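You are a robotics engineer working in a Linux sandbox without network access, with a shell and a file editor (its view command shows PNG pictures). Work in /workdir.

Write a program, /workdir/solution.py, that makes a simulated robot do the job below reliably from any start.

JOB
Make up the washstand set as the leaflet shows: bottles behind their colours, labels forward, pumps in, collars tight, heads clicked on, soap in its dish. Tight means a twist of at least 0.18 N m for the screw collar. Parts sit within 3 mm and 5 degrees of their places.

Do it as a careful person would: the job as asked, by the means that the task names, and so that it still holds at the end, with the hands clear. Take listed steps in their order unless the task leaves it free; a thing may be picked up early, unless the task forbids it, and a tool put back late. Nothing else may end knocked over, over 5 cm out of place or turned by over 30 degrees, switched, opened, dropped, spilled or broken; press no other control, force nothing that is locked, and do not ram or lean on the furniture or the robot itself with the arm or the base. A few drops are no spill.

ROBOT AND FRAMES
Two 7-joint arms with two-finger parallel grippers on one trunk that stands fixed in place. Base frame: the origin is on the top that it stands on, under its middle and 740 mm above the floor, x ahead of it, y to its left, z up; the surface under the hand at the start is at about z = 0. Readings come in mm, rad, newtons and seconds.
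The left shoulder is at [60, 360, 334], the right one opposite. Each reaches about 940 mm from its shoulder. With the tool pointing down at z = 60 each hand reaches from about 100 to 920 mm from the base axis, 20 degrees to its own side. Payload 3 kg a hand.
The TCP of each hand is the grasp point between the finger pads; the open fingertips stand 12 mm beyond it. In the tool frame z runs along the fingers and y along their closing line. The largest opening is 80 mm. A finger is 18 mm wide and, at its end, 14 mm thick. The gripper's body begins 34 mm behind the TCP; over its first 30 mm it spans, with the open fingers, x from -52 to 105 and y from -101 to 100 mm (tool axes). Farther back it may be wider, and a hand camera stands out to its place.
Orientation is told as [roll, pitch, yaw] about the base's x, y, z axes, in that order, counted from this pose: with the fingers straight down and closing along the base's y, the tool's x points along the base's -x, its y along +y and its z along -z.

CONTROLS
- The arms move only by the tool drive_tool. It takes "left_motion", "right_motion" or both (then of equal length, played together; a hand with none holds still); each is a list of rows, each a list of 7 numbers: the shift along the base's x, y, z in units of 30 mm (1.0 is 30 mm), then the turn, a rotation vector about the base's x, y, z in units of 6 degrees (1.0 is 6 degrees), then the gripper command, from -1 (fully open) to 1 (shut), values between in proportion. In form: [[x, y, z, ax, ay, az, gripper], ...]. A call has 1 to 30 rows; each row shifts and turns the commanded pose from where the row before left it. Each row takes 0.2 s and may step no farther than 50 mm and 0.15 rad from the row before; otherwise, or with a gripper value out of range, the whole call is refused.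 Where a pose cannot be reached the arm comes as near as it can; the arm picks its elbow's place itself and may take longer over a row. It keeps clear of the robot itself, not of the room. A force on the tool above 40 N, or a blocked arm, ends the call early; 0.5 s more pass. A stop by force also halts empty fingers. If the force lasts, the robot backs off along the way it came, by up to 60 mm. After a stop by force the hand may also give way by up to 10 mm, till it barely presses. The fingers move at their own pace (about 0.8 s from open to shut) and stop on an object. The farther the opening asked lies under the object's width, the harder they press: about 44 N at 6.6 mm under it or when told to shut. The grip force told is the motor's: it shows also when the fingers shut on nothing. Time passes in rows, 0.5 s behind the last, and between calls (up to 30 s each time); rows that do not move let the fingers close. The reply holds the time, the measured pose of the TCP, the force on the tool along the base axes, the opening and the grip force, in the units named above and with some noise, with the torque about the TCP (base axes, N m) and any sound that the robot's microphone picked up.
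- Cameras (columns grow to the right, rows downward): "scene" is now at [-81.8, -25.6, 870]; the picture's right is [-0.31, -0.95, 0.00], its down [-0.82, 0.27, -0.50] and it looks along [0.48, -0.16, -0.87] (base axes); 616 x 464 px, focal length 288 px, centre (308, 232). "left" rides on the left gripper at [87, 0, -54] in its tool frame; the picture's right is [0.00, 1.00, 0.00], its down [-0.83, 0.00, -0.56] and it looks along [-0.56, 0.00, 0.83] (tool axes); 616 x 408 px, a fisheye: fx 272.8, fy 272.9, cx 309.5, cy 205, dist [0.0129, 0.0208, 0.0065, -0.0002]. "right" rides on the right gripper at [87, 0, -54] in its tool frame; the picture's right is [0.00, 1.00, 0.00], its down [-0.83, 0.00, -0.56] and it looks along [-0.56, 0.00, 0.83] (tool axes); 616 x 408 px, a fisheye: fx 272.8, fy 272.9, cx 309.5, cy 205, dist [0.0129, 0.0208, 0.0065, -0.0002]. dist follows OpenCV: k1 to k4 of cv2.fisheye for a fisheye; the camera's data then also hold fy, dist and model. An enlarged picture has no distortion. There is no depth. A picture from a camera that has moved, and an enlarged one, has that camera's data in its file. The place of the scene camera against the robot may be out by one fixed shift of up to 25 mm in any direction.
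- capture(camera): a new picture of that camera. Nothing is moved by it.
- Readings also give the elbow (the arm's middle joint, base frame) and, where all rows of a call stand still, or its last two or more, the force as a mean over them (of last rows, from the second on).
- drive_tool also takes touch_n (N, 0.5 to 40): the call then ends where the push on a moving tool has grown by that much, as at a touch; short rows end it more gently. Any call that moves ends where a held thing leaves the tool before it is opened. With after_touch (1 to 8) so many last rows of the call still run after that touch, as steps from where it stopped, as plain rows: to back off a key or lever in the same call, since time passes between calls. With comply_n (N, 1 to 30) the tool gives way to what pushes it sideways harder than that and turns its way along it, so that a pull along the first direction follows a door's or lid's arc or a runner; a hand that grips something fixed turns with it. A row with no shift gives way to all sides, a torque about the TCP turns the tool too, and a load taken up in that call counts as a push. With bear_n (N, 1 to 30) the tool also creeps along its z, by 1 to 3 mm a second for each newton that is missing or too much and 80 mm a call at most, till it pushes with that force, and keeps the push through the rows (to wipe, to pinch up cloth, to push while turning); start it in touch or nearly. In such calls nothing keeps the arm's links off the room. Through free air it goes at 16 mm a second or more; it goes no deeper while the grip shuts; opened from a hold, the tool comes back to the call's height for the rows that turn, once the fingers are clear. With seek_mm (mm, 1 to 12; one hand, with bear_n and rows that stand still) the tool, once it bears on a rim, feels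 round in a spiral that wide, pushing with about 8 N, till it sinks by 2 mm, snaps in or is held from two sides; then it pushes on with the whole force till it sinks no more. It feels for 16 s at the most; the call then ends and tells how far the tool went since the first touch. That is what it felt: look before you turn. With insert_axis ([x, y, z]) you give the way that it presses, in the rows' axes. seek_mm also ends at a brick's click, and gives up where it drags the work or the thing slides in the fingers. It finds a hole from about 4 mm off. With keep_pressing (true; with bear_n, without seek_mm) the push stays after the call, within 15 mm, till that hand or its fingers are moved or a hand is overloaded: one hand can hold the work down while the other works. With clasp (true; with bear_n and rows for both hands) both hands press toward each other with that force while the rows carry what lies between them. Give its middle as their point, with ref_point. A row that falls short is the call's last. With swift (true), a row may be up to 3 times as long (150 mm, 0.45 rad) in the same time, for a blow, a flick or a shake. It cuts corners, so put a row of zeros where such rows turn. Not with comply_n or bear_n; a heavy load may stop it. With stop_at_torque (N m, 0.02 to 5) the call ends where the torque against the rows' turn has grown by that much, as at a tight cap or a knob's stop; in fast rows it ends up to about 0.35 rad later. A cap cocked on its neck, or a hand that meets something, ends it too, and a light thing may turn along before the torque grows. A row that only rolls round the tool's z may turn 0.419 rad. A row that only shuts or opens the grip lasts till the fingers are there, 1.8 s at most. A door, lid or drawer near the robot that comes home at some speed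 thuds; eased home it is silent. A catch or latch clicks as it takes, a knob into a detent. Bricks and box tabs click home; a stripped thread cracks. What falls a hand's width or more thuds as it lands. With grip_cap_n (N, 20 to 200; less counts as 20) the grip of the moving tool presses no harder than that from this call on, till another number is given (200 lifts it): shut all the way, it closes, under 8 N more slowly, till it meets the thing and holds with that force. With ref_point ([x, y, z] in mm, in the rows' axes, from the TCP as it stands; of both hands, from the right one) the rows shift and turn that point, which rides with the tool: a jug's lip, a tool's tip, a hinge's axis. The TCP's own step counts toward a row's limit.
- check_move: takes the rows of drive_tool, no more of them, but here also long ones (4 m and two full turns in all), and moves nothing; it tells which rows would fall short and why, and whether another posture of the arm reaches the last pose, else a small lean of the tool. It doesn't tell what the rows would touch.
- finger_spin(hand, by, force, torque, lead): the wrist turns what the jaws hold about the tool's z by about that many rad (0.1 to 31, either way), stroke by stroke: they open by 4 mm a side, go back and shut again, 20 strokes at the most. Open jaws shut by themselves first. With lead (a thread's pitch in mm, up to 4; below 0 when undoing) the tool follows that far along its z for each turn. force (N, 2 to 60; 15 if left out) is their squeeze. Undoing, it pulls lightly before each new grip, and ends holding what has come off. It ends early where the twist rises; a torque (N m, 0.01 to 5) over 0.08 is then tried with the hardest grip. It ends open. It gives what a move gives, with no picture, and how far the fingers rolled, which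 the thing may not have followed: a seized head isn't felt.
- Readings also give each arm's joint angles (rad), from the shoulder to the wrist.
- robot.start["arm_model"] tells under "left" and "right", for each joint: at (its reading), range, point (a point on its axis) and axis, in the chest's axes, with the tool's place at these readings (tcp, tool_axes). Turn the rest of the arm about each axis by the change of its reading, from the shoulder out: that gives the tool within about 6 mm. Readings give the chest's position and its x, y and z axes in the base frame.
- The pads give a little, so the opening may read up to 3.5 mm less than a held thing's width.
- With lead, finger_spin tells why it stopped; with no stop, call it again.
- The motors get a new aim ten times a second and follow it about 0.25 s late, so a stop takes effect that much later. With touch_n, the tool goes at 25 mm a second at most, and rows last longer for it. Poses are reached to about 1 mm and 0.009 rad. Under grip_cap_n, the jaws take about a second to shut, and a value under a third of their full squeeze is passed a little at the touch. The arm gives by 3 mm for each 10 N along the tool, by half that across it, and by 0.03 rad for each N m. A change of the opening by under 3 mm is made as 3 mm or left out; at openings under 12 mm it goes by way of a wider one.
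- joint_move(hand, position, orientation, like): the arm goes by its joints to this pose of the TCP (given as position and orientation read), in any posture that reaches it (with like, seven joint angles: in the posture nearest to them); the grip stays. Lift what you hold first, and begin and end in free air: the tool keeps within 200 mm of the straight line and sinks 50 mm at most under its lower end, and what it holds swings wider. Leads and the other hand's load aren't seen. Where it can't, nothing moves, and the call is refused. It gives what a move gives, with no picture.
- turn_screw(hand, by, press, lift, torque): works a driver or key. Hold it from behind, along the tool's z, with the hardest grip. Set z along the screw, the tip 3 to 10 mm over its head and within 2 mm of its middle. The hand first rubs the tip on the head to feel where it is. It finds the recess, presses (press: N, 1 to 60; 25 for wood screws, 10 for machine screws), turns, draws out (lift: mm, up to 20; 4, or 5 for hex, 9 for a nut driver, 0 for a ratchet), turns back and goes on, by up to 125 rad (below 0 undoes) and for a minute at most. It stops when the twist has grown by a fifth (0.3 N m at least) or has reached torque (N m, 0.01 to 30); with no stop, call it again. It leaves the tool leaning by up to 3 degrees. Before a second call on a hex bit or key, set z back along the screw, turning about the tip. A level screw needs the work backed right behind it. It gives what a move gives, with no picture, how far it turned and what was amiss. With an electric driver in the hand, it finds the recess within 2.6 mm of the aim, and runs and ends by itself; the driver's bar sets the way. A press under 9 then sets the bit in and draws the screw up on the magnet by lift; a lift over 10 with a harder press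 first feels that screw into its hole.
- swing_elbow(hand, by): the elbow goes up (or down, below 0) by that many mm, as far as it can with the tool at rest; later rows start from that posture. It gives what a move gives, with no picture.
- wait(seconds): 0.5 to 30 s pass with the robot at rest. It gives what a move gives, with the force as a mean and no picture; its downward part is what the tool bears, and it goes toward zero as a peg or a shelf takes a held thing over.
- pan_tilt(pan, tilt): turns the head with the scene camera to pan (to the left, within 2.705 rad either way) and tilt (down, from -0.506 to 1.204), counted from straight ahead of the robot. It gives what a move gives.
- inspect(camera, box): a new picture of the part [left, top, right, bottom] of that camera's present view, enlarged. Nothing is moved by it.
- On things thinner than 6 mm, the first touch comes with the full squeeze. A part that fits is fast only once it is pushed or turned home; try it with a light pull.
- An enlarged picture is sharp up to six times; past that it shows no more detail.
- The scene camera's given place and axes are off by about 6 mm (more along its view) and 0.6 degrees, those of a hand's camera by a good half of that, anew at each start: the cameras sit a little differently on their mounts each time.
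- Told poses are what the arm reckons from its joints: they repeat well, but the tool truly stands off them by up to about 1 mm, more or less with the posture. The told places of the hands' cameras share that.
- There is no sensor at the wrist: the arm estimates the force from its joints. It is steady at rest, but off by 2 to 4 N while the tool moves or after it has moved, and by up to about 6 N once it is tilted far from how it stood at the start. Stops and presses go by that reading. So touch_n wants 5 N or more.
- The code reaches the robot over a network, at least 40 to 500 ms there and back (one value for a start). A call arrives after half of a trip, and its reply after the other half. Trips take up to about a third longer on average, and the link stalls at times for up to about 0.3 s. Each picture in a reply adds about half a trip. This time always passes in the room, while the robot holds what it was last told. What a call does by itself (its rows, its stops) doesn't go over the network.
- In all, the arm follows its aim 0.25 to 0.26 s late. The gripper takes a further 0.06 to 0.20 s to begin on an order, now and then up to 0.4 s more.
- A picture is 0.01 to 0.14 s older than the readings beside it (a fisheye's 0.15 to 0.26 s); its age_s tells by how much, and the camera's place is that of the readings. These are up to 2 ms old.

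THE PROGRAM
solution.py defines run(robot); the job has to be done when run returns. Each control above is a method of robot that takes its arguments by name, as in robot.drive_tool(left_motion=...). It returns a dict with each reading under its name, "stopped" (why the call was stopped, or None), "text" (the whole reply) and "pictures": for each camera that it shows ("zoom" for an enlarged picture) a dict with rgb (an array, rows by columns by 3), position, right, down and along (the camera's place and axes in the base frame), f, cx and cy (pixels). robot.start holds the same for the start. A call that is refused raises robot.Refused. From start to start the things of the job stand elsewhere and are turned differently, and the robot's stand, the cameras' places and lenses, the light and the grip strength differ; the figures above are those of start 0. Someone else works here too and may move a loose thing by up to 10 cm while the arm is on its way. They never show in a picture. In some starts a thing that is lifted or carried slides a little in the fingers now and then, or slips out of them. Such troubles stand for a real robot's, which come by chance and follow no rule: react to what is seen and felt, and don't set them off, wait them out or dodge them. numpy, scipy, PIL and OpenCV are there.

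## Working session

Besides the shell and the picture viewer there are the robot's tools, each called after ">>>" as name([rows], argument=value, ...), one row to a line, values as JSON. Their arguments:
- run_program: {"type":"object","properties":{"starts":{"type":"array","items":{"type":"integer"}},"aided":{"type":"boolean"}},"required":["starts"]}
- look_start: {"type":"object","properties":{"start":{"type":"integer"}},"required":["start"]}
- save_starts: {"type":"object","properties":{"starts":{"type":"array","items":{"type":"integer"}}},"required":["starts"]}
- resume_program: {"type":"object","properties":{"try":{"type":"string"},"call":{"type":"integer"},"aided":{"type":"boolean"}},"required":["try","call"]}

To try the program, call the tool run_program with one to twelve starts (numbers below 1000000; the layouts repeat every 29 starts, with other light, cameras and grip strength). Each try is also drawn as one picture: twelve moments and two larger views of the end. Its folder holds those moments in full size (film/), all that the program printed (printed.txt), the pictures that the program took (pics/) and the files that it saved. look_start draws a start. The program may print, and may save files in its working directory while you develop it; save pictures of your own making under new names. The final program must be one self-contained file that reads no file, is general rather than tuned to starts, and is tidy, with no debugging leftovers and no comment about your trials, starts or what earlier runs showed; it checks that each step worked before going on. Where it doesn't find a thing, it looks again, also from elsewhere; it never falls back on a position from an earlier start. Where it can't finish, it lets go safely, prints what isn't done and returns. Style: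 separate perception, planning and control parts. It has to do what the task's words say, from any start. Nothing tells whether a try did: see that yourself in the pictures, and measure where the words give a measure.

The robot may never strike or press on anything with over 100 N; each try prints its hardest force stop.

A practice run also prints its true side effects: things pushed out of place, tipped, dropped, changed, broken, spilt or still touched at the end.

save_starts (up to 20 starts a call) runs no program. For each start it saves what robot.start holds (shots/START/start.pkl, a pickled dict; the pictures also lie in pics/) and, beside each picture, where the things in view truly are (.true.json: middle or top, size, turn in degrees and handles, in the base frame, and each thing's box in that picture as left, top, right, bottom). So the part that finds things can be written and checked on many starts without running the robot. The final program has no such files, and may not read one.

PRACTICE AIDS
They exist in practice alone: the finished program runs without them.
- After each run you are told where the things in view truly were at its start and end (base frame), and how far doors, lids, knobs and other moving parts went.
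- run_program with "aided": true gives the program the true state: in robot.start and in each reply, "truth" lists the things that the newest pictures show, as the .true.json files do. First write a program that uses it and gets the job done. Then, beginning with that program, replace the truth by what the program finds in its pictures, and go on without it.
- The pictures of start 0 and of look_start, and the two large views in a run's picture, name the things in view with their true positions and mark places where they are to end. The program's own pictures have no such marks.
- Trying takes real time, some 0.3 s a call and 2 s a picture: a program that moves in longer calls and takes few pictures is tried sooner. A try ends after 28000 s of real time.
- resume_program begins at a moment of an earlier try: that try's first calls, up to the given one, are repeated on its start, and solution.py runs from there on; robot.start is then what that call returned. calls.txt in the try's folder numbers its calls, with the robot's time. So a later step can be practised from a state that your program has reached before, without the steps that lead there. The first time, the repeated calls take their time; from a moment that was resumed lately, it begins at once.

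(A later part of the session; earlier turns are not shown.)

```bash
cd /workdir; cat src/p6_job.py
```

```text
# ======================================================================================
# The job
# ======================================================================================

TRIES = 4                    # of one step, before all is looked over anew
MISHAPS = 12                 # so often the work is taken up again
LIKELY = 0.4                 # a fit with a lower score is taken as a miss


class Scout:
    """Moves the camera about and finds the things."""

    def __init__(self, robot):
        self.calibration = Calibration()
        self.arm = Arm(robot, self.calibration)
        self.scene = Scene()
        self.scene.add('left hand', PARKED_HAND, park_left_arm(robot))
        self.caddy = self.stand = self.colours = None
        self.held = self.grasp = None        # the part in the fingers, and the tool's pose in that part's frame
        self.sweeps = 0

    @property
    def load(self):
        return self.held and (self.grasp, self.held.shape.boxes)

    def travel(self, tool, opening=None):
        """Takes the hand to a pose, round or over what is in the way, and sets empty fingers to an opening."""
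        arm = self.arm
        joints, strain = postures(tool[None])
        try:
            if np.isinf(strain[0]):
                raise NoWay('a pose is out of reach')
            arm.follow(plan_route(Obstacles(self.scene, self.held), arm.joints, joints[0], arm.width, self.load))
        except Trouble:
            self.scene.barred.append(tool)
            raise
        if opening is not None and opening != arm.opening:
            arm.grip(opening)

    def look_at(self, points, margin, **wishes):
        for _ in range(2):
            with suppress(NoWay):
                self.travel(plan_view(self.scene, self.arm.joints, points, **wishes), 80)
                return self.arm.zoom(points, margin)
        raise NoWay('the arm gets to no place to look from')

    def sweep(self):
        """Wide pictures of the whole table, each time from other places."""
        pictures, tools = [], survey_poses(self.sweeps)
        self.sweeps += 1
        for tool in np.array(tools)[np.isfinite(Obstacles(self.scene).costs(np.array(tools), 80, least=15))]:
            with suppress(Trouble):
                self.travel(tool, 80)
                pictures.append(self.arm.capture())
        if len(pictures) < 3:
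            raise Trouble('the table cannot be looked over')
        return pictures

    def survey(self):
        """Looks over the table, forgets what is no longer in its place and searches for what is missing."""
        scene, first = self.scene, self.colours is None
        wide = self.sweep()
        if first:
            self.find_fixtures(wide)
        else:
            self.follow_caddy(wide)
            scene.things = [thing for thing in scene.things
                            if not thing.kind or thing.seated or is_there(wide, thing)]
        if scene.count(INSERTS) < 3:
            with suppress(Trouble):
                self.find_pumps()
        for colour in BOTTLE_COLOURS:
            self.find_parts(wide, colour, {BOTTLES: 1})
        self.find_parts(wide, 'pink', {SOAPS: 1})
        self.find_parts(wide, 'black', {COLLARS: 3, HEADS: 3})
        self.find_parts(wide, 'pale', {INSERTS: 3})
        if scene.bare is None:
            scene.bare = find_bare_table(wide, [thing for thing in scene.things if thing.kind or thing.colour])
        dbg_scene(self)

    def find_fixtures(self, wide):
        """Finds the leaflet, the caddy and the stand, calibrates the camera and reads the caddy's colours."""
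        scene = self.scene
        self.calibration.wood = wood_tints(wide)
        scene.things = [thing for thing in scene.things if not thing.colour]
        found = []
        for name, shape, find in (('leaflet', LEAFLET, find_leaflet), ('caddy', CADDY, find_caddy),
                                  ('stand', STAND, find_stand)):
            score, pose = find(wide, scene.screens())
            dbg(name, round(score, 2))
            if score < 0.5:
                raise Trouble(f'the {name} was not found')
            found.append(scene.add(name, shape, pose, 'pale'))
        leaflet, self.caddy, self.stand = found
        wall = scene.add('wall', WALL, leaflet.pose, 'pale')
        close = self.measure_caddy(wide, mount_slack=(4, 4, 4, 0.008, 0.008, 0.008))
        leaflet.pose = wall.pose = fit_pose(wide, LEAFLET, 'pale', leaflet.pose, ON_TABLE,
                                            scene.screens(leaflet, wall), COARSE[2:] + FINE[:2]).pose
        self.colours = mark_colours(close, self.caddy)

    def measure_caddy(self, wide, mount_slack=None):
        """Looks at the caddy from all sides and fits its pose, with the camera's mount if that is given slack."""
        caddy, close = self.caddy, []
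        for side in (170, 80, -10, -100):
            with suppress(Trouble):
                close.append(self.look_at(caddy.corners, 0, distance=250, leans=(0, 12),
                                          heading=azimuth_of(caddy.middle) + side * DEG))
        fit = fit_pose(close + wide, CADDY, 'pale', caddy.pose, (30, 30, 0.3, 0.002, 0.002, 0.3),
                       self.scene.screens(caddy), COARSE[1:] + FINE, mount_slack=mount_slack)
        dbg('calibrated', fit.sharp, self.calibration.mount[:3, 3], rotation_vector(self.calibration.mount[:3, :3]) / DEG)
        if fit.sharp < 0.6 or len(close) < 2:
            raise Trouble('the caddy is not where it seemed to be')
        self.shift_caddy(flat_pose(*fit.pose[:2, 3], 0, yaw_of(fit.pose)))
        return close

    def shift_caddy(self, pose):
        """Notes a new pose for the caddy and for all that sits in it."""
        move = pose @ inverse(self.caddy.pose)
        for thing in self.scene.things:
            if thing.seated or thing is self.caddy:
                thing.pose = move @ thing.pose

    def follow_caddy(self, wide):
        """Makes sure that the caddy is still in its place, or else finds it again."""
        caddy, scene = self.caddy, self.scene
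        fit = fit_pose(wide, CADDY, 'pale', caddy.pose, ON_TABLE, scene.screens(caddy), COARSE[2:] + FINE[:2])
        dbg('caddy again', round(fit.sharp, 2), round(distances(fit.pose, caddy.pose), 1))
        if fit.sharp < 0.5:
            score, pose = find_caddy(wide, scene.screens(caddy, *(thing for thing in scene.things if thing.kind)))
            if score < 0.3:
                raise Trouble('the caddy was not found')
            self.shift_caddy(pose)
        if fit.sharp < 0.5 or distances(fit.pose, caddy.pose) > 7:
            self.measure_caddy(wide)

    def find_pumps(self):
        """Fits the pumps in their stand, and the stand to them."""
        scene, stand = self.scene, self.stand
        holes = [stand.pose @ flat_pose(x, 0, STAND_TOP) for x in STAND_HOLES]
        picture = self.look_at(np.array([hole[:3, 3] + 15 * UP for hole in holes]), 35, lowest=220)
        scene.things = scene.others(*(pump for pump in scene.loose(INSERTS) if pump.upright))
        fits = [fit_pose([picture], INSERT, 'pale', hole, resting_slack(INSERTS, hole, 0.3), scene.screens())
                for hole in holes]
        dbg('pumps', [round(float(fit.score), 2) for fit in fits])
        pumps = [scene.add('pump', INSERT, fit.pose, 'pale', INSERTS) for fit in fits if fit.score > 0.55]
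        if len(pumps) == 3:
            row = np.array([pump.pose[:2, 3] for pump in pumps])
            stand.pose = flat_pose(*row.mean(0), 0, np.arctan2(*(row[2] - row[0])[::-1]))

    def find_parts(self, wide, colour, counts):
        """Takes a close look at each spot of a colour in the wide pictures, till there are so many of each kind."""
        scene = self.scene

        def missing():
            return [kind for kind, count in counts.items() if scene.count(kind, colour) < count]
        if not missing():
            return
        height, radius = (60, 28) if BOTTLES in counts else (17, 24 if SOAPS in counts else 16)
        spots = [(strength, spot) for strength, spot in find_spots(wide, colour, height, radius, scene.fixed())
                 if not scene.part_at(spot)]
        for strength, spot in spots[:sum(count - scene.count(kind, colour) for kind, count in counts.items()) + 3]:
            if not missing() or scene.part_at(spot):
                continue
            try:
                picture = self.look_at(spot + box_corners(box(radius, radius, height)), 70 if INSERTS in counts else 35)
            except Trouble:
                continue
            nearer = [point for _, point in find_spots([picture], colour, height, radius, scene.things)
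                      if np.linalg.norm(point - spot) < 1.5 * radius]
            kind, fit = identify(picture, counts, colour, (nearer + [spot])[0], scene.screens())
            dbg('spot', colour, round(strength, 2), spot, nearer[:1], kind and kind.name, round(fit.score, 2), round(fit.sharp, 2), round(fit.seen, 2), kind and round(tilt_of(fit.pose) / DEG))
            if fit.score > 0.55 and fit.seen > 0.4 and kind in missing():
                part = scene.add(f'{colour} bottle' if kind is BOTTLES else kind.name, kind.shape, fit.pose, colour, kind)
                if kind is BOTTLES:
                    self.find_label(part, [picture])

    def look_at_sides(self, bottles, sides):
        patches = [side_patch(bottle, side) for bottle in bottles for side in sides]
        points = np.vstack([points[::5] for points, _ in patches])
        normals = np.repeat([normal for _, normal in patches], len(points) // len(patches), 0)
        return self.look_at(points, 60, distance=240, leans=(-25, -12, 0, 50), normals=normals)

    def find_label(self, bottle, pictures):
        """Looks round a standing bottle till its label is found, and makes that side the front of its frame."""
        bottle.front_known = False
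        with suppress(Trouble):
            while bottle.upright:
                signs = label_signs(pictures, bottle, self.scene.screens(bottle))
                side = label_side(signs)
                dbg('label', signs, side)
                if side is not None:
                    bottle.pose, bottle.front_known = bottle.pose @ flat_pose(0, 0, 0, side * np.pi / 2), True
                if side is not None or len(pictures) > TRIES:
                    return
                open_sides = np.flatnonzero(~(signs < 0.25))
                pictures.append(self.look_at_sides([bottle], open_sides if len(open_sides) else range(4)))


@dataclass
class Seat:
    """Where a part goes: a place in the frame of its host, met from above."""
    host: Thing
    position: np.ndarray
    facing: Thing                # the thing that gives the direction
    rise: float                  # the part hangs clear this far above its goal
    catch: float                 # a part that stops higher than this above the goal has missed it
    marks: np.ndarray            # points of the host that the camera needs to see
    hosts: list                  # the things that the fingers work close to
    sources: list                # the things that may hold the part beforehand
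    slant: float = 0.0           # the way up from the goal leans to the front by this much

    def goal(self):
        return flat_pose(*place(self.host.pose, self.position), yaw_of(self.facing.pose))

    def way(self):
        return UP - self.slant * self.facing.pose[:3, 1]

    def over(self, grasp):
        """The tool's pose when the part hangs clear of its goal."""
        return shifted(self.goal() @ grasp, self.rise * self.way())

    def landmarks(self):
        return place(self.host.pose, self.marks)

    def refit(self, picture, scene):
        """Fits the host anew. If it stands out too little for that, a thing next to it has to be seen in its place."""
        for thing in [self.host] + self.hosts[::-1]:
            slack = (3, 3, 0.3, 0.003, 0.003, 1e-4 if thing.kind in (INSERTS, COLLARS) else 0.02)
            fit = fit_pose([picture], thing.shape, thing.colour, thing.pose, slack, scene.screens(thing),
                           COARSE[3:] + FINE)
            dbg('host', thing.name, 'score', round(fit.score, 2), 'sharp', round(fit.sharp, 2), 'seen', round(fit.seen, 2), 'moved', (fit.pose - thing.pose)[:3, 3], vs_truth(thing, fit.pose))
            if fit.sharp > 0.6:
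                thing.pose = fit.pose
                return
        raise Trouble(f'the {self.host.name} is not where it was')


class Worker(Scout):
    """Takes parts up and puts them down."""

    def forget(self, *parts):
        self.scene.things = self.scene.others(*parts)

    def reach_for(self, planner):
        """Takes the hand to above the grasp of the cheapest plan that the arm finds a way to. Tells that plan."""
        for _ in range(TRIES):
            plan = min(planner(), key=lambda plan: plan.cost, default=None)
            if plan is None:
                break
            dbg('==', plan.part.name, 'cost', round(plan.cost, 1), 'lean', round(np.degrees(np.arccos(-plan.pick[2, 2]))), 't', self.arm.reading['t'], '' if plan.direct else 'DETOUR', 'CRAMPED' * plan.cramped)
            with suppress(NoWay):
                if plan.cramped:
                    self.confirm(plan.part, self.look_at(plan.part.corners, 15))
                self.travel(raised(plan.part.pose @ plan.pick, plan.hover), min(80, plan.width + PICK_PLAY))
                return plan
        raise Trouble('a part cannot be gripped where it is')

    def confirm(self, part, picture):
        """Fits a loose part anew. If it isn't about where it was, it is forgotten."""
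        fit = fit_pose([picture], part.shape, part.colour, part.pose, resting_slack(part.kind, part.pose),
                       self.scene.screens(part), COARSE[1:] + FINE)
        dbg('take', part.name, 'score', round(fit.score, 2), 'sharp', round(fit.sharp, 2), 'seen', round(fit.seen, 2), 'moved', round(distances(fit.pose, part.pose), 1), vs_truth(part, fit.pose))
        if (fit.score < LIKELY or fit.sharp < 0.6 or angle_between(fit.pose, part.pose) > 12 * DEG
                or np.linalg.norm(place(fit.pose, part.shape.middle) - part.middle) > 8):
            self.forget(part)
            raise Trouble(f'the {part.name} is not where it was')
        part.pose = fit.pose

    def take(self, plan):
        """Looks at a part from above its grasp, grips it and lifts it."""
        arm, scene, part = self.arm, self.scene, plan.part
        self.confirm(part, arm.zoom(part.corners, 15))
        tool = part.pose @ plan.pick
        arm.settle(raised(tool, plan.hover))
        touched = arm.feel(raised(arm.aim, -plan.hover), step=5, force=8)
        if distances(arm.tool, tool) > (3.5 if touched else 6):
            scene.barred.append(tool)
            raise Trouble(f'the hand did not get down to the {part.name}')
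        arm.grip(0, grip_cap_n=part.kind.squeeze)
        dbg('width', arm.width, plan.width, arm.reading['right_grip_force'])
        if not -4 < arm.width - plan.width < 2.5:
< truncated lines 284-333 >
... its seat. If it lands on the rim, it is lifted and tried a little aside, all round."""
        arm = self.arm
        height = self.lower(seat.rise, seat.way())
        over, rise = raised(arm.aim, 4), height + 4
        for angle in heading_of(over) + np.array((0, 180, 60, 240, 120, 300)) * DEG:
            dbg('touch at', round(height, 1))
            if height < seat.catch:
                break
            arm.trace([raised(arm.aim, 4), shifted(over, 1.7 * turn(2, angle)[:, 0])], step=4)
            height = self.lower(rise)
        return height

    def let_go(self, way=UP):
        """Opens the fingers a little and draws them off upward."""
        arm = self.arm
        if self.held:
            self.held.pose = arm.tool @ inverse(self.grasp)
        self.held = self.grasp = None
        if arm.opening == 0:
            arm.grip(min(80, arm.width + PUT_PLAY + 1))
        arm.glide(shifted(arm.aim, HOVER * way), step=10)

    def put_aside(self, seat=None):
        """Puts the load down in the open, or a pump back into the stand."""
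        scene, part = self.scene, self.held
        if part.kind is INSERTS:
            holes = [self.stand.pose @ flat_pose(x, 0, STAND_TOP, yaw * DEG) for x in STAND_HOLES for yaw in ALL_ROUND]
            holes = np.array([hole for hole in holes if scene.part_at(hole[:3, 3]) in (None, part)])
            costs = Obstacles(scene, part, [self.stand]).costs(holes @ self.grasp, 30, (0, part.kind.lift))
            if not np.isfinite(costs).any():
                raise Trouble('the pump cannot be put back')
            goal = holes[costs.argmin()]
        else:
            goal = plan_aside(scene, part, self.grasp, self.arm.width, seat)
        self.bring(raised(goal @ self.grasp, part.kind.lift))
        with suppress(Trouble):
            self.see_load()
        self.arm.settle(raised(goal @ self.grasp, part.kind.lift))
        dbg('aside', part.name, goal[:3, 3], round(tilt_of(goal) / DEG))
        self.lower(part.kind.lift)
        self.let_go()
        part.pose = goal

    def free_hand(self):
        """After a mishap, gets the hand empty and clear of the work."""
        arm = self.arm
        if self.held and arm.width > 3:
            with suppress(Trouble):
                arm.glide(raised(arm.aim, np.clip(270 - arm.aim[2, 3], 0, self.held.kind.lift)), step=8)
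            for _ in range(2):
                with suppress(Trouble):
                    if self.held and arm.width > 3:
                        self.put_aside()
        part = self.held
        with suppress(Trouble):
            if part and arm.width > 3:
                arm.feel(raised(arm.aim, -arm.aim[2, 3]), step=5)
        with suppress(Trouble):
            if arm.opening == 0 or arm.aim[2, 3] < 200:
                self.let_go()
        self.forget(part)


class Washstand(Worker):
    """Makes up the set, step by step."""

    def __init__(self, robot):
        super().__init__(robot)
        self.stacks = {pocket: [] for pocket in (0, 1, 2, 'dish')}      # the seated parts, from the lowest up

    def seat_for(self, kind, pocket):
        caddy, stack = self.caddy, self.stacks[pocket]
        if kind is SOAPS:
            rim = rectangle(*DISH[:2], 35, 24, LEDGE_TOP)[:, 0]
            return Seat(caddy, DISH, caddy, HOVER, 3, rim, [], [], slant=0.22)
        if kind is BOTTLES:
            middle = np.array((POCKET_X[pocket], POCKET_Y, POCKET_FLOOR))
            return Seat(caddy, middle, caddy, HOVER, 4, rectangle(*middle[:2], 40, 40, BLOCK_TOP)[:, 0], [], [])
        if kind is INSERTS:
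            shoulders = rectangle(0, 0, 24, 24, 88)[:, 0]
            return Seat(stack[0], NECK_TOP * UP, caddy, 120, 3.5, shoulders, stack[:1], [self.stand])
        stem = np.vstack([ring(4, z, 4) for z in (16, 25, 34)])
        if kind is COLLARS:
            return Seat(stack[1], (COLLAR_LOOSE - NECK_TOP) * UP, caddy, 52, 10, stem, stack[:2], [])
        return Seat(stack[1], (HEAD_HOME - NECK_TOP) * UP, caddy, 28, 10, np.vstack([stem, ring(13, 5, 4)]), stack[:3], [])

    def fetch(self, kind, colour, seat):
        """Takes up the part that goes most easily to the seat. One that can't go there well is first put in the open."""
        def plans():
            direct = [plan for part in parts if part.front_known for plan in plan_transfers(self.scene, part, seat)]
            if any(plan.cost < DETOUR + 6 for plan in direct):
                return direct
            return direct + [plan for part in parts if not (direct and kind is INSERTS)
                             for plan in plan_rescue(self.scene, part, seat.hosts + seat.sources)
                             if not direct or part not in detoured]
        parts, detoured = self.scene.loose(kind, colour), []
        if not parts:
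            raise Trouble(f'the {" ".join(filter(None, (colour, kind.name)))} was not found')
        for _ in range(TRIES):
            if not parts[0].front_known:
                self.find_label(parts[0], [])
            try:
                plan = self.reach_for(plans)
            except Trouble:
                self.forget(*parts)
                raise
            self.take(plan)
            if plan.direct:
                return
            self.put_aside(seat)
            detoured.append(plan.part)
        raise Trouble(f'the {kind.name} cannot be brought to its place')

    def install(self, kind, pocket):
        """Fetches a part of this kind, sets it in its place and checks that it is there."""
        arm, seat = self.arm, self.seat_for(kind, pocket)
        self.fetch(kind, self.colours[pocket] if kind is BOTTLES else None, seat)
        part = self.held
        for _ in range(2):
            self.aim_load(seat)
            height = self.grope(seat)
            if height < seat.catch:
                break
            arm.glide(shifted(arm.aim, (seat.rise - height) * seat.way()), step=10)
        else:
            self.scene.barred.append(arm.aim)
            raise Trouble(f'the {part.name} does not go into its place')
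        if kind is HEADS:
            arm.feel(raised(arm.aim, -height - 6), step=1.5, force=12)
        self.let_go(seat.way())
        part.pose = raised(seat.goal(), 4 * (kind is HEADS))
        picture = self.view_of(part)
        if kind is SOAPS:
            seat.refit(picture, self.scene)
        aside, above, tilt, spin = self.measure(picture, part, seat.goal())
        if aside > (2.2 if kind is SOAPS else 4) or above > seat.catch or max(tilt, abs(spin)) > (3.5 if kind in (SOAPS, BOTTLES) else 15) * DEG:
            raise Trouble(f'the {part.name} does not sit well in its place')
        part.seated = True
        self.stacks[pocket].append(part)

    def view_of(self, part):
        """An enlarged picture of a part in the set, from where the hand is."""
        corners = part.corners
        corners[:, 2] = np.maximum(corners[:, 2], part.pose[2, 3])
        return self.arm.zoom(corners, 15)

    def measure(self, picture, part, goal):
        """Fits a part in its place. Tells how far it is beside and above its goal, its tilt and its turn."""
        slack = (3, 3, 3, 0.05, 0.05, 0.2 if part.kind.look_alike else 1e-4)
        fit = fit_pose([picture], part.shape, part.colour, part.pose, slack, self.scene.screens(part), COARSE[2:] + FINE)
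        shift, spin = (fit.pose - goal)[:3, 3], wrap(yaw_of(fit.pose) - yaw_of(goal)) * bool(part.kind.look_alike)
        dbg('check', part.name, 'score', round(fit.score, 2), 'sharp', round(fit.sharp, 2), 'seen', round(fit.seen, 2), 'shift', shift, 'tilt', round(tilt_of(fit.pose) / DEG, 1), 'spin', round(spin / DEG, 1), vs_truth(part, fit.pose))
        if fit.score < LIKELY or fit.sharp < 0.55:
            if not part.seated:
                self.forget(part)
            raise Trouble(f'the {part.name} is not seen in its place')
        part.pose = fit.pose
        return np.linalg.norm(shift[:2]), shift[2], tilt_of(fit.pose), spin

    def check_labels(self):
        """Looks at the bottles' fronts, where the arm can. A bottle that shows no label there counts as loose."""
        bottles = [self.stacks[pocket][0] for pocket in range(3)]
        try:
            picture = self.look_at_sides(bottles, [0])
        except Trouble:
            return
        for pocket, bottle in enumerate(bottles):
            sign = label_signs([picture], bottle, self.scene.screens(bottle))[0]
            dbg('front', bottle.name, sign)
            if sign < 0.25:
                bottle.seated = bottle.front_known = False
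                self.stacks[pocket].clear()
                raise Trouble(f'the label of the {bottle.name} is not in front')

    def tighten(self, pocket):
        """Screws a collar down till it is tight and seen to be low; one that binds early is first eased back."""
        arm, stack = self.arm, self.stacks[pocket]
        collar, lowest = stack[2], POCKET_FLOOR + COLLAR_TIGHT
        grasp, angle = plan_strokes(self.scene, stack, collar)
        dbg('strokes of', round(angle / DEG), 'lean', round(np.degrees(np.arctan2(grasp[2, 0], -grasp[2, 2]))))
        for attempt in range(TRIES):
            tight = flat_pose(*stack[1].pose[:2, 3], lowest)
            height = np.clip(collar.pose[2, 3] - lowest, 0, COLLAR_LOOSE - COLLAR_TIGHT)
            self.travel(raised(tight @ grasp, height + HOVER), 46)
            if arm.feel(raised(tight @ grasp, height), step=5, force=8):
                raise Trouble('the hand met something at the collar')
            twisted = screw_down(arm, tight, grasp, angle, height, ease=attempt > 0)
            arm.glide(raised(arm.aim, HOVER), step=10)
            collar.pose = raised(tight, 2)
            _, above, tilt, _ = self.measure(self.view_of(collar), collar, tight)
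            if twisted and above < 2.6 and tilt < 6 * DEG:
                collar.fast = True
                return
        raise Trouble('the collar does not get tight')

    def click(self, pocket):
        """Pushes a head home with the shut fingertips, and turns its spout to the front if need be."""
        arm, stack = self.arm, self.stacks[pocket]
        head = stack[3]
        goal = flat_pose(*head.pose[:2, 3], POCKET_FLOOR + HEAD_HOME, yaw_of(self.caddy.pose))
        tool = plan_push(self.scene, stack, place(goal, HEAD.bounds[1, 2] * UP))
        self.travel(raised(tool, 30))
        arm.grip(0, grip_cap_n=20)
        snapped = push_home(arm, tool)
        arm.glide(raised(arm.aim, 30), step=6)
        arm.grip(60)
        head.pose = goal
        _, above, _, spin = self.measure(self.view_of(head), head, goal)
        if not snapped and above > 2:
            self.scene.barred.append(tool)
            raise Trouble('the head does not click on')
        if abs(spin) > 3 * DEG:
            self.turn_head(pocket, goal)
        head.fast = True

    def turn_head(self, pocket, goal):
        """Grips a head on its pump and turns it to its goal."""
        arm, stack = self.arm, self.stacks[pocket]
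        head, grasps = stack[3], grasps_of(HEADS, True)
        obstacles = Obstacles(self.scene, hosts=stack)
        costs = grasps.costs + sum(grasp_costs(obstacles, grasps, pose, PICK_PLAY, (0, HOVER)) for pose in (head.pose, goal))
        if np.isinf(costs.min()):
            raise Trouble('there is no room to turn the head')
        grasp, width = grasps.poses[costs.argmin()], grasps.widths[costs.argmin()]
        start = flat_pose(*head.pose[:3, 3], yaw_of(head.pose))
        self.travel(raised(start @ grasp, HOVER), width + PICK_PLAY)
        if arm.feel(start @ grasp, step=5, force=8):
            raise Trouble('the hand met something at the head')
        arm.grip(0, grip_cap_n=HEADS.squeeze)
        angles = np.linspace(0, wrap(yaw_of(goal) - yaw_of(start)), 8)[1:]
        arm.trace([spun(start @ grasp, start[:3, 3], angle) for angle in angles])
        self.let_go()
        head.pose = goal
        if abs(self.measure(self.view_of(head), head, goal)[3]) > 3 * DEG:
            raise Trouble('the spout does not point to the front')

    def review(self):
        """Looks once more at the heads and the soap. What is amiss is marked as not done."""
        for pocket, stack in self.stacks.items():
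            part, seat = stack[-1], self.seat_for(stack[-1].kind, pocket)
            picture = self.look_at(part.corners, 25, distance=170, lowest=230)
            try:
                aside, above, _, spin = self.measure(picture, part, seat.goal())
                if aside > 5 or above > 4 or abs(spin) > 4 * DEG:
                    raise Trouble(f'the {part.name} has left its place')
            except Trouble:
                part.fast = False
                if pocket == 'dish':
                    self.forget(stack.pop())
                raise

    def work(self):
        """Does, in the leaflet's order, all steps that are not done yet."""
        pockets = sorted(range(3), key=lambda k: radius_of(place(self.caddy.pose, (POCKET_X[k], POCKET_Y, 0))))
        if not any(self.stacks.values()):
            for part in hemmed_in(self.scene, self.caddy):
                self.take(self.reach_for(lambda: plan_rescue(self.scene, part, [])))
                self.put_aside()
        for level, (kind, fasten) in enumerate(((BOTTLES, None), (INSERTS, None), (COLLARS, self.tighten),
                                                (HEADS, self.click))):
            if kind is INSERTS and not any(stack[1:] for stack in self.stacks.values()):
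                self.check_labels()
            for pocket in pockets:
                if len(self.stacks[pocket]) == level:
                    self.install(kind, pocket)
                if fasten and not self.stacks[pocket][level].fast:
                    fasten(pocket)
        if not self.stacks['dish']:
            self.install(SOAPS, 'dish')
        self.review()

    def undone(self):
        """The steps that are still open, in words."""
        steps = []
        for pocket in range(3):
            stack, name = self.stacks[pocket], self.colours[pocket] if self.colours else f'no. {pocket + 1}'
            for level, kind in enumerate((BOTTLES, INSERTS, COLLARS, HEADS)):
                if level >= len(stack) or (level > 1 and not stack[level].fast):
                    steps.append(f'{kind.name} ({name})')
        return steps + ['soap'] * (not self.stacks['dish'])

    def make_up(self):
        with suppress(Trouble):
            self.arm.glide(raised(self.arm.tool, max(0, 380 - self.arm.tool[2, 3])))
        for _ in range(MISHAPS):
            try:
                self.survey()
                self.work()
                print('The washstand set is made up.')
                return
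            except Trouble as trouble:
                print(f'Mishap: {trouble}.')
                dbg('TROUBLE', trouble)
                self.free_hand()
        print('Not done:', ', '.join(self.undone()) or 'the last look over the set')


def run(robot):
    Washstand(robot).make_up()
```

>>> run_program(starts=[0,6,12,13], aided=true)

```text
start 0: the program ran to its end; ended at 1005 s after 487 calls; force stops 0; side effects: none; picture: runs/021_start0/film.png
truly, at the start (base frame, mm): cement caddy middle [432.0, -274.0, 18.0], turned 50.0 degrees; yellow pump bottle middle [255.0, 68.0, 57.0], turned 28.0 degrees; pump insert middle [614.0, -295.0, 89.0], turned -46.0 degrees; green pump bottle middle [140.0, 29.0, 57.0], turned -28.0 degrees; pump insert middle [656.0, -338.0, 89.0], turned -46.0 degrees; purple pump bottle middle [329.0, -16.0, 57.0], turned -161.0 degrees; pump insert middle [698.0, -381.0, 89.0], turned -46.0 degrees; pink soap cake middle [115.0, -130.0, 12.0], turned 127.0 degrees; screw collar middle [402.0, -482.0, 9.0], turned -61.0 degrees; pump head middle [535.0, -356.0, 20.0], turned 24.0 degrees; screw collar middle [458.0, -516.0, 9.0], turned -18.0 degrees; pump head middle [583.0, -405.0, 20.0], turned 138.0 degrees; screw collar middle [487.0, -596.0, 9.0], turned -19.0 degrees; pump head middle [629.0, -447.0, 20.0], turned 138.0 degrees; washstand set leaflet middle [560.0, 8.0, 133.0], turned -51.0 degrees; peg board middle [575.0, -414.0, 8.0], turned -42.0 degrees
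truly, at the end (base frame, mm): cement caddy middle [432.0, -274.0, 18.0], turned 50.0 degrees; yellow pump bottle middle [354.0, -313.0, 69.0], turned 49.0 degrees; pump insert middle [456.0, -190.0, 89.0], turned 123.0 degrees; green pump bottle middle [405.0, -251.0, 69.0], turned 49.0 degrees; pump insert middle [405.0, -251.0, 89.0], turned 125.0 degrees; purple pump bottle middle [457.0, -190.0, 69.0], turned 48.0 degrees; pump insert middle [355.0, -313.0, 89.0], turned 51.0 degrees; pink soap cake middle [466.0, -302.0, 24.0], turned -130.0 degrees; screw collar middle [457.0, -190.0, 121.0], turned 156.0 degrees; pump head middle [465.0, -198.0, 159.0], turned 51.0 degrees; screw collar middle [354.0, -313.0, 121.0], turned 50.0 degrees; pump head middle [414.0, -258.0, 159.0], turned 50.0 degrees; screw collar middle [405.0, -251.0, 121.0], turned -150.0 degrees; pump head middle [363.0, -320.0, 159.0], turned 50.0 degrees; pump stand middle [656.0, -338.0, 62.0], turned -46.0 degrees; peg board middle [575.0, -414.0, 8.0], turned -42.0 degrees
The washstand set is made up.
calls 487 pictures 76 cpu 60

start 6: the program ran to its end; ended at 1141 s after 531 calls; force stops 1, the hardest at 41 N; side effects: none; picture: runs/021_start6/film.png
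truly, at the start (base frame, mm): cement caddy middle [366.0, -91.0, 18.0], turned -33.0 degrees; yellow pump bottle middle [243.0, 93.0, 57.0], turned 62.0 degrees; pump insert middle [570.0, -198.0, 89.0], turned -16.0 degrees; green pump bottle middle [75.0, 140.0, 57.0], turned -41.0 degrees; pump insert middle [627.0, -215.0, 89.0], turned -16.0 degrees; purple pump bottle middle [79.0, -70.0, 57.0], turned -57.0 degrees; pump insert middle [685.0, -231.0, 89.0], turned -16.0 degrees; pink soap cake middle [250.0, -175.0, 12.0], turned 130.0 degrees; screw collar middle [323.0, -281.0, 9.0], turned -73.0 degrees; pump head middle [497.0, -319.0, 20.0], turned 122.0 degrees; screw collar middle [385.0, -317.0, 9.0], turned -17.0 degrees; pump head middle [529.0, -372.0, 20.0], turned 122.0 degrees; screw collar middle [412.0, -504.0, 9.0], turned -46.0 degrees; pump head middle [562.0, -424.0, 20.0], turned 122.0 degrees; washstand set leaflet middle [485.0, 135.0, 133.0], turned -48.0 degrees; peg board middle [519.0, -378.0, 8.0], turned -58.0 degrees
truly, at the end (base frame, mm): cement caddy middle [366.0, -91.0, 18.0], turned -33.0 degrees; yellow pump bottle middle [319.0, -18.0, 69.0], turned -33.0 degrees; pump insert middle [452.0, -106.0, 89.0], turned 25.0 degrees; green pump bottle middle [385.0, -62.0, 69.0], turned -34.0 degrees; pump insert middle [318.0, -18.0, 89.0], turned -4.0 degrees; purple pump bottle middle [452.0, -106.0, 69.0], turned -33.0 degrees; pump insert middle [386.0, -62.0, 89.0], turned -83.0 degrees; pink soap cake middle [343.0, -130.0, 24.0], turned -33.0 degrees; screw collar middle [452.0, -106.0, 121.0], turned 120.0 degrees; pump head middle [379.0, -72.0, 158.0], turned -33.0 degrees; screw collar middle [385.0, -62.0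, 121.0], turned 119.0 degrees; pump head middle [446.0, -116.0, 158.0], turned -33.0 degrees; screw collar middle [319.0, -18.0, 121.0], turned -21.0 degrees; pump head middle [312.0, -28.0, 159.0], turned -33.0 degrees; washstand set leaflet middle [485.0, 135.0, 133.0], turned -48.0 degrees; pump stand middle [627.0, -214.0, 62.0], turned -16.0 degrees
The washstand set is made up.
calls 531 pictures 79 cpu 139

start 12: the program ran to its end; ended at 1603 s after 828 calls; force stops 6, the hardest at 51 N; side effects: none; picture: runs/021_start12/film.png
truly, at the start (base frame, mm): cement caddy middle [329.0, -250.0, 18.0], turned 73.0 degrees; yellow pump bottle middle [425.0, 106.0, 57.0], turned -9.0 degrees; pump insert middle [438.0, -499.0, 89.0], turned -90.0 degrees; green pump bottle middle [258.0, 64.0, 57.0], turned -119.0 degrees; pump insert middle [438.0, -559.0, 89.0], turned -90.0 degrees; purple pump bottle middle [350.0, -51.0, 57.0], turned 82.0 degrees; pump insert middle [438.0, -619.0, 89.0], turned -90.0 degrees; pink soap cake middle [17.0, -166.0, 12.0], turned 89.0 degrees; screw collar middle [173.0, -395.0, 9.0], turned -105.0 degrees; pump head middle [305.0, -505.0, 20.0], turned 88.0 degrees; screw collar middle [144.0, -521.0, 9.0], turned -95.0 degrees; pump head middle [302.0, -567.0, 20.0], turned 88.0 degrees; screw collar middle [62.0, -604.0, 9.0], turned -83.0 degrees; pump head middle [300.0, -629.0, 20.0], turned 88.0 degrees; washstand set leaflet middle [599.0, -185.0, 133.0], turned -94.0 degrees; pump stand middle [438.0, -559.0, 62.0], turned -90.0 degrees
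truly, at the end (base frame, mm): cement caddy middle [329.0, -250.0, 18.0], turned 73.0 degrees; yellow pump bottle middle [274.0, -316.0, 69.0], turned 73.0 degrees; pump insert middle [320.0, -163.0, 89.0], turned 147.0 degrees; green pump bottle middle [296.0, -239.0, 69.0], turned 72.0 degrees; purple pump bottle middle [319.0, -163.0, 69.0], turned 72.0 degrees; pump insert middle [274.0, -315.0, 89.0], turned -52.0 degrees; pink soap cake middle [372.0, -263.0, 24.0], turned -107.0 degrees; screw collar middle [296.0, -239.0, 121.0], turned 108.0 degrees; pump head middle [285.0, -318.0, 162.0], turned 73.0 degrees; screw collar middle [319.0, -163.0, 121.0], turned -143.0 degrees; pump head middle [308.0, -242.0, 158.0], turned 73.0 degrees; screw collar middle [274.0, -316.0, 121.0], turned 15.0 degrees; pump head middle [331.0, -166.0, 159.0], turned 73.0 degrees; washstand set leaflet middle [599.0, -185.0, 133.0], turned -94.0 degrees; pump stand middle [438.0, -559.0, 62.0], turned -90.0 degrees; peg board middle [291.0, -566.0, 8.0], turned -92.0 degrees
Mishap: the collar is not where it was.
Mishap: the head does not click on.
Mishap: the head does not click on.
Mishap: the head does not click on.
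Mishap: the move was stopped: stopped in row 3 (right hand): the arm was blocked (arm near the robot's body); the commanded pose is now the measured one.
Mishap: the head has left its place.
The washstand set is made up.
calls 828 pictures 131 cpu 119

start 13: the program ran to its end; ended at 1411 s after 794 calls; force stops 7, the hardest at 47 N; side effects: none; picture: runs/021_start13/film.png
truly, at the start (base frame, mm): cement caddy middle [358.0, -259.0, 18.0], turned 91.0 degrees; yellow pump bottle middle [377.0, 66.0, 57.0], turned -62.0 degrees; pump insert middle [406.0, -467.0, 89.0], turned -73.0 degrees; green pump bottle middle [201.0, 4.0, 57.0], turned -114.0 degrees; pump insert middle [424.0, -524.0, 89.0], turned -73.0 degrees; purple pump bottle middle [324.0, -42.0, 57.0], turned 123.0 degrees; pump insert middle [441.0, -581.0, 89.0], turned -73.0 degrees; pink soap cake middle [202.0, -177.0, 12.0], turned 94.0 degrees; screw collar middle [198.0, -373.0, 9.0], turned -122.0 degrees; pump head middle [299.0, -475.0, 20.0], turned 95.0 degrees; screw collar middle [178.0, -465.0, 9.0], turned -68.0 degrees; pump head middle [298.0, -540.0, 20.0], turned -55.0 degrees; screw collar middle [206.0, -618.0, 9.0], turned -97.0 degrees; pump head middle [311.0, -599.0, 20.0], turned 95.0 degrees; washstand set leaflet middle [568.0, -103.0, 133.0], turned -84.0 degrees; pump stand middle [424.0, -524.0, 62.0], turned -73.0 degrees
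truly, at the end (base frame, mm): cement caddy middle [358.0, -259.0, 18.0], turned 91.0 degrees; yellow pump bottle middle [326.0, -340.0, 69.0], turned 91.0 degrees; pump insert middle [322.0, -260.0, 90.0], turned 14.0 degrees; green pump bottle middle [323.0, -260.0, 69.0], turned 90.0 degrees; pump insert middle [321.0, -180.0, 89.0], turned 178.0 degrees; purple pump bottle middle [321.0, -179.0, 69.0], turned 91.0 degrees; pump insert middle [326.0, -340.0, 89.0], turned -69.0 degrees; pink soap cake middle [403.0, -258.0, 24.0], turned -89.0 degrees; screw collar middle [326.0, -340.0, 121.0], turned -38.0 degrees; pump head middle [333.0, -179.0, 158.0], turned 92.0 degrees; screw collar middle [321.0, -179.0, 121.0], turned 136.0 degrees; pump head middle [337.0, -340.0, 161.0], turned 90.0 degrees; screw collar middle [323.0, -260.0, 123.0], turned -15.0 degrees; pump head middle [334.0, -259.0, 159.0], turned 91.0 degrees; washstand set leaflet middle [568.0, -103.0, 133.0], turned -84.0 degrees; pump stand middle [423.0, -524.0, 62.0], turned -73.0 degrees
Mishap: the move was stopped: stopped in row 5 (right hand): the arm was blocked (forearm on something outside); the commanded pose is now the measured one.
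Mishap: the move was stopped: stopped in row 5 (right hand): the arm was blocked (forearm on something outside); the commanded pose is now the measured one.
Mishap: the head does not click on.
Mishap: the head does not click on.
Mishap: the head does not click on.
Mishap: the head does not click on.
Mishap: the head does not click on.
Mishap: the head does not click on.
The washstand set is made up.
calls 794 pictures 145 cpu 85
```

```bash
cd /workdir; grep -n -v "^spot\|^label\|^take\|^width" runs/021_start12/dbg.txt | sed -n '1,400p' | cut -c1-200 | grep -n -i "push\|TROUBLE\|check pump head\|check head\|snap\|==\|stroke" | tail -80
```

```text
24:24:[63] == collar cost 48.2 lean 28 t 117.1 DETOUR CRAMPED
31:31:[96] == yellow bottle cost 8.4 lean 30 t 181.6  
38:38:[119] == green bottle cost 7.7 lean 20 t 222.4  
45:45:[139] == purple bottle cost 6.7 lean 0 t 259.4  
55:55:[159] == pump cost 5.0 lean 27 t 291.9  
62:62:[178] == pump cost 3.6 lean 20 t 331.1  
69:69:[196] == pump cost 2.7 lean 0 t 367.8  
76:76:[215] == collar cost 9.5 lean 30 t 408.4  
83:83:[237] strokes of 45 lean 41
84:84:[271] stroke 361 45 STOP Tz 0.32 dz 0.0 true yaw -17.0 118.0
85:85:[295] stroke 619 40 STOP Tz 0.22 dz -0.7 true yaw 86.0 115.0
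86:86:[339] stroke 1091 2 STOP Tz 0.15 dz 0.9 true yaw 17.0 112.0
87:87:[343] stroke 1121 10 STOP Tz 0.15 dz 0.2 true yaw 13.0 112.0
89:89:[346] == collar cost 8.3 lean 20 t 663.4  
91:91:[351] TROUBLE the collar is not where it was
95:95:[370] == collar cost 8.0 lean 20 t 703.3  
102:102:[388] strokes of 90 lean 20
103:103:[410] stroke 449 90 STOP Tz 0.23 dz -0.6 true yaw -150.0 116.0
104:104:[434] stroke 914 67 STOP Tz -0.04 dz -0.4 true yaw 112.0 112.0
105:105:[438] stroke 944 13 STOP Tz 0.03 dz 0.3 true yaw 107.0 112.0
107:107:[441] == collar cost 10.1 lean 34 t 863.4  
114:114:[465] strokes of 120 lean 0
115:115:[498] stroke 922 82 STOP Tz -0.03 dz -0.9 true yaw -141.0 112.0
116:116:[502] stroke 952 24 STOP Tz -0.08 dz 0.3 true yaw -143.0 112.0
118:118:[505] == head cost 6.6 lean 27 t 1016.8  
124:124:[526] check head score 0.8 sharp 0.8 seen 1.0 shift [0.48 0.63 4.06] tilt 1.1 spin -0.3 |err [ 0.1 -0.3 -2.2] yaw -0.2 tilt 1.1/1
125:125:[530] PUSH 24 - dz 7.0 F [1.4, 1.2, 0.3] head z 149.0 yaw 73.0 lean 24
126:126:[532] PUSH 37 - dz 7.2 F [0.5, 2.6, 3.7] head z 147.0 yaw 73.0 lean 24
128:128:[534] PUSH 40 - dz 7.0 F [0.7, 1.8, 0.1] head z 147.0 yaw 73.0 lean 24
129:129:[537] check head score 0.88 sharp 0.97 seen 1.0 shift [-0.38  0.02  5.68] tilt 8.5 spin 0.1 |err [-0.4 -0.2 -0.1] yaw 0.3 tilt 8.5/8
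130:130:[537] TROUBLE the head does not click on
133:133:[560] PUSH 24 - dz 6.8 F [-0.2, 1.6, -1.2] head z 149.0 yaw 73.0 lean 24
134:134:[562] PUSH 37 - dz 6.8 F [0.0, 2.5, 1.8] head z 148.0 yaw 74.0 lean 24
136:136:[564] PUSH 40 - dz 6.7 F [1.2, 3.1, 3.4] head z 148.0 yaw 74.0 lean 24
137:137:[567] check head score 0.81 sharp 0.82 seen 0.99 shift [1.42 1.08 4.39] tilt 4.5 spin 0.6 |err [ 0.2  1.4 -1.3] yaw -0.3 tilt 4.5/7
138:138:[567] TROUBLE the head does not click on
141:141:[588] PUSH 24 - dz 6.2 F [0.7, 3.5, -0.8] head z 149.0 yaw 73.0 lean 24
143:143:[590] PUSH 37 - dz 6.1 F [0.6, 2.0, 2.6] head z 147.0 yaw 73.0 lean 24
145:145:[592] PUSH 40 - dz 6.1 F [1.6, 3.4, -0.8] head z 148.0 yaw 73.0 lean 24
146:146:[595] check head score 0.82 sharp 0.96 seen 1.0 shift [-1.16 -0.82  5.  ] tilt 6.1 spin -0.5 |err [-0.7  0.4  0.7] yaw -0.4 tilt 6.1/6
147:147:[595] TROUBLE the head does not click on
150:150:[613] PUSH 24 - dz 5.9 F [-0.5, 2.7, 0.4] head z 150.0 yaw 73.0 lean 36
151:151:[615] PUSH 37 - dz 5.2 F [-1.1, 2.1, 1.5] head z 150.0 yaw 73.0 lean 36
153:153:[617] PUSH 40 - dz 5.2 F [0.0, 2.1, -1.0] head z 149.0 yaw 73.0 lean 36
154:154:[620] check head score 0.85 sharp 0.83 seen 1.0 shift [ 3.01  2.95 -0.37] tilt 5.0 spin -1.7 |err [ 1.1  1.5 -3.5] yaw -1.5 tilt 5.0/5
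155:155:[620] == head cost 6.2 lean 20 t 1207.5  
161:161:[641] check head score 0.83 sharp 0.98 seen 1.0 shift [-0.42  0.61  4.2 ] tilt 1.8 spin -0.0 |err [-0.3  0.  -0.4] yaw 0.1 tilt 1.8/0
162:162:[646] drive_tool: heard: snap
163:163:[646] PUSH 24 SNAP dz 0.5 F [-0.6, 1.7, 1.6] head z 145.0 yaw 73.0 lean 12
164:164:[649] check head score 0.92 sharp 0.93 seen 1.0 shift [ 0.2 -0.3 -0.4] tilt 0.5 spin 1.3 |err [-1.4  0.3  0.7] yaw 1.5 tilt 0.5/3
165:165:[649] == head cost 2.7 lean 0 t 1263.8  
171:171:[669] check head score 0.94 sharp 0.99 seen 1.0 shift [ 0.09 -0.24  6.33] tilt 0.7 spin 0.3 |err [-0.7  0.4  0.1] yaw 0.4 tilt 0.7/1
172:172:[673] PUSH 24 - dz 6.6 F [1.6, 2.1, 0.1] head z 153.0 yaw 73.0 lean 0
173:173:[675] drive_tool: heard: snap
174:174:[675] PUSH 37 SNAP dz 0.4 F [0.6, 1.8, -0.4] head z 146.0 yaw 73.0 lean 0
175:175:[678] check head score 0.9 sharp 0.94 seen 1.0 shift [ 0.82  0.46 -0.48] tilt 0.1 spin 0.5 |err [ 0.3 -0.1 -0.5] yaw 0.6 tilt 0.1/0
176:176:[678] == soap cost 24.3 lean 0 t 1318.4 DETOUR 
179:179:[687] == soap cost 39.3 lean 0 t 1340.7 DETOUR 
184:184:[695] == soap cost 51.8 lean 4 t 1356.9 DETOUR CRAMPED
190:190:[726] TROUBLE the move was stopped: stopped in row 3 (right hand): the arm was blocked (arm near the robot's body); the commanded pose is now the measured one
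201:201:[765] == soap cost 8.4 lean 3 t 1498.2  
209:209:[791] check head score 0.88 sharp 0.88 seen 1.0 shift [ 5.59  4.17 -4.53] tilt 8.2 spin -2.9 |err [ 2.5  2.4 -6.7] yaw -2.8 tilt 8.2/3
210:210:[791] TROUBLE the head has left its place
213:213:[811] PUSH 24 - dz 3.9 F [-0.3, 2.3, 0.4] head z 149.0 yaw 73.0 lean 24
214:214:[813] PUSH 37 - dz 4.0 F [-0.2, 2.6, 4.0] head z 149.0 yaw 73.0 lean 24
216:216:[815] PUSH 40 - dz 3.5 F [0.4, 2.2, 2.4] head z 149.0 yaw 73.0 lean 24
217:217:[818] check head score 0.71 sharp 0.8 seen 1.0 shift [-3.37 -1.42  0.77] tilt 1.8 spin -1.3 |err [ 0.9  2.  -2. ] yaw -1.2 tilt 1.8/4
218:218:[822] check head score 0.81 sharp 0.79 seen 1.0 shift [ 3.14  2.23 -0.72] tilt 1.6 spin -0.7 |err [ 1.7  1.1 -2.9] yaw -0.6 tilt 1.6/4
219:219:[824] check head score 0.66 sharp 0.74 seen 1.0 shift [ 2.12  0.35 -2.2 ] tilt 2.3 spin -0.2 |err [ 0.5 -0.1 -0. ] yaw -0.1 tilt 2.3/2
220:220:[826] check head score 0.79 sharp 0.87 seen 1.0 shift [ 1.61  0.3  -3.11] tilt 0.9 spin -0.1 |err [ 0.8 -0.2 -2.4] yaw 0.0 tilt 0.9/0
```

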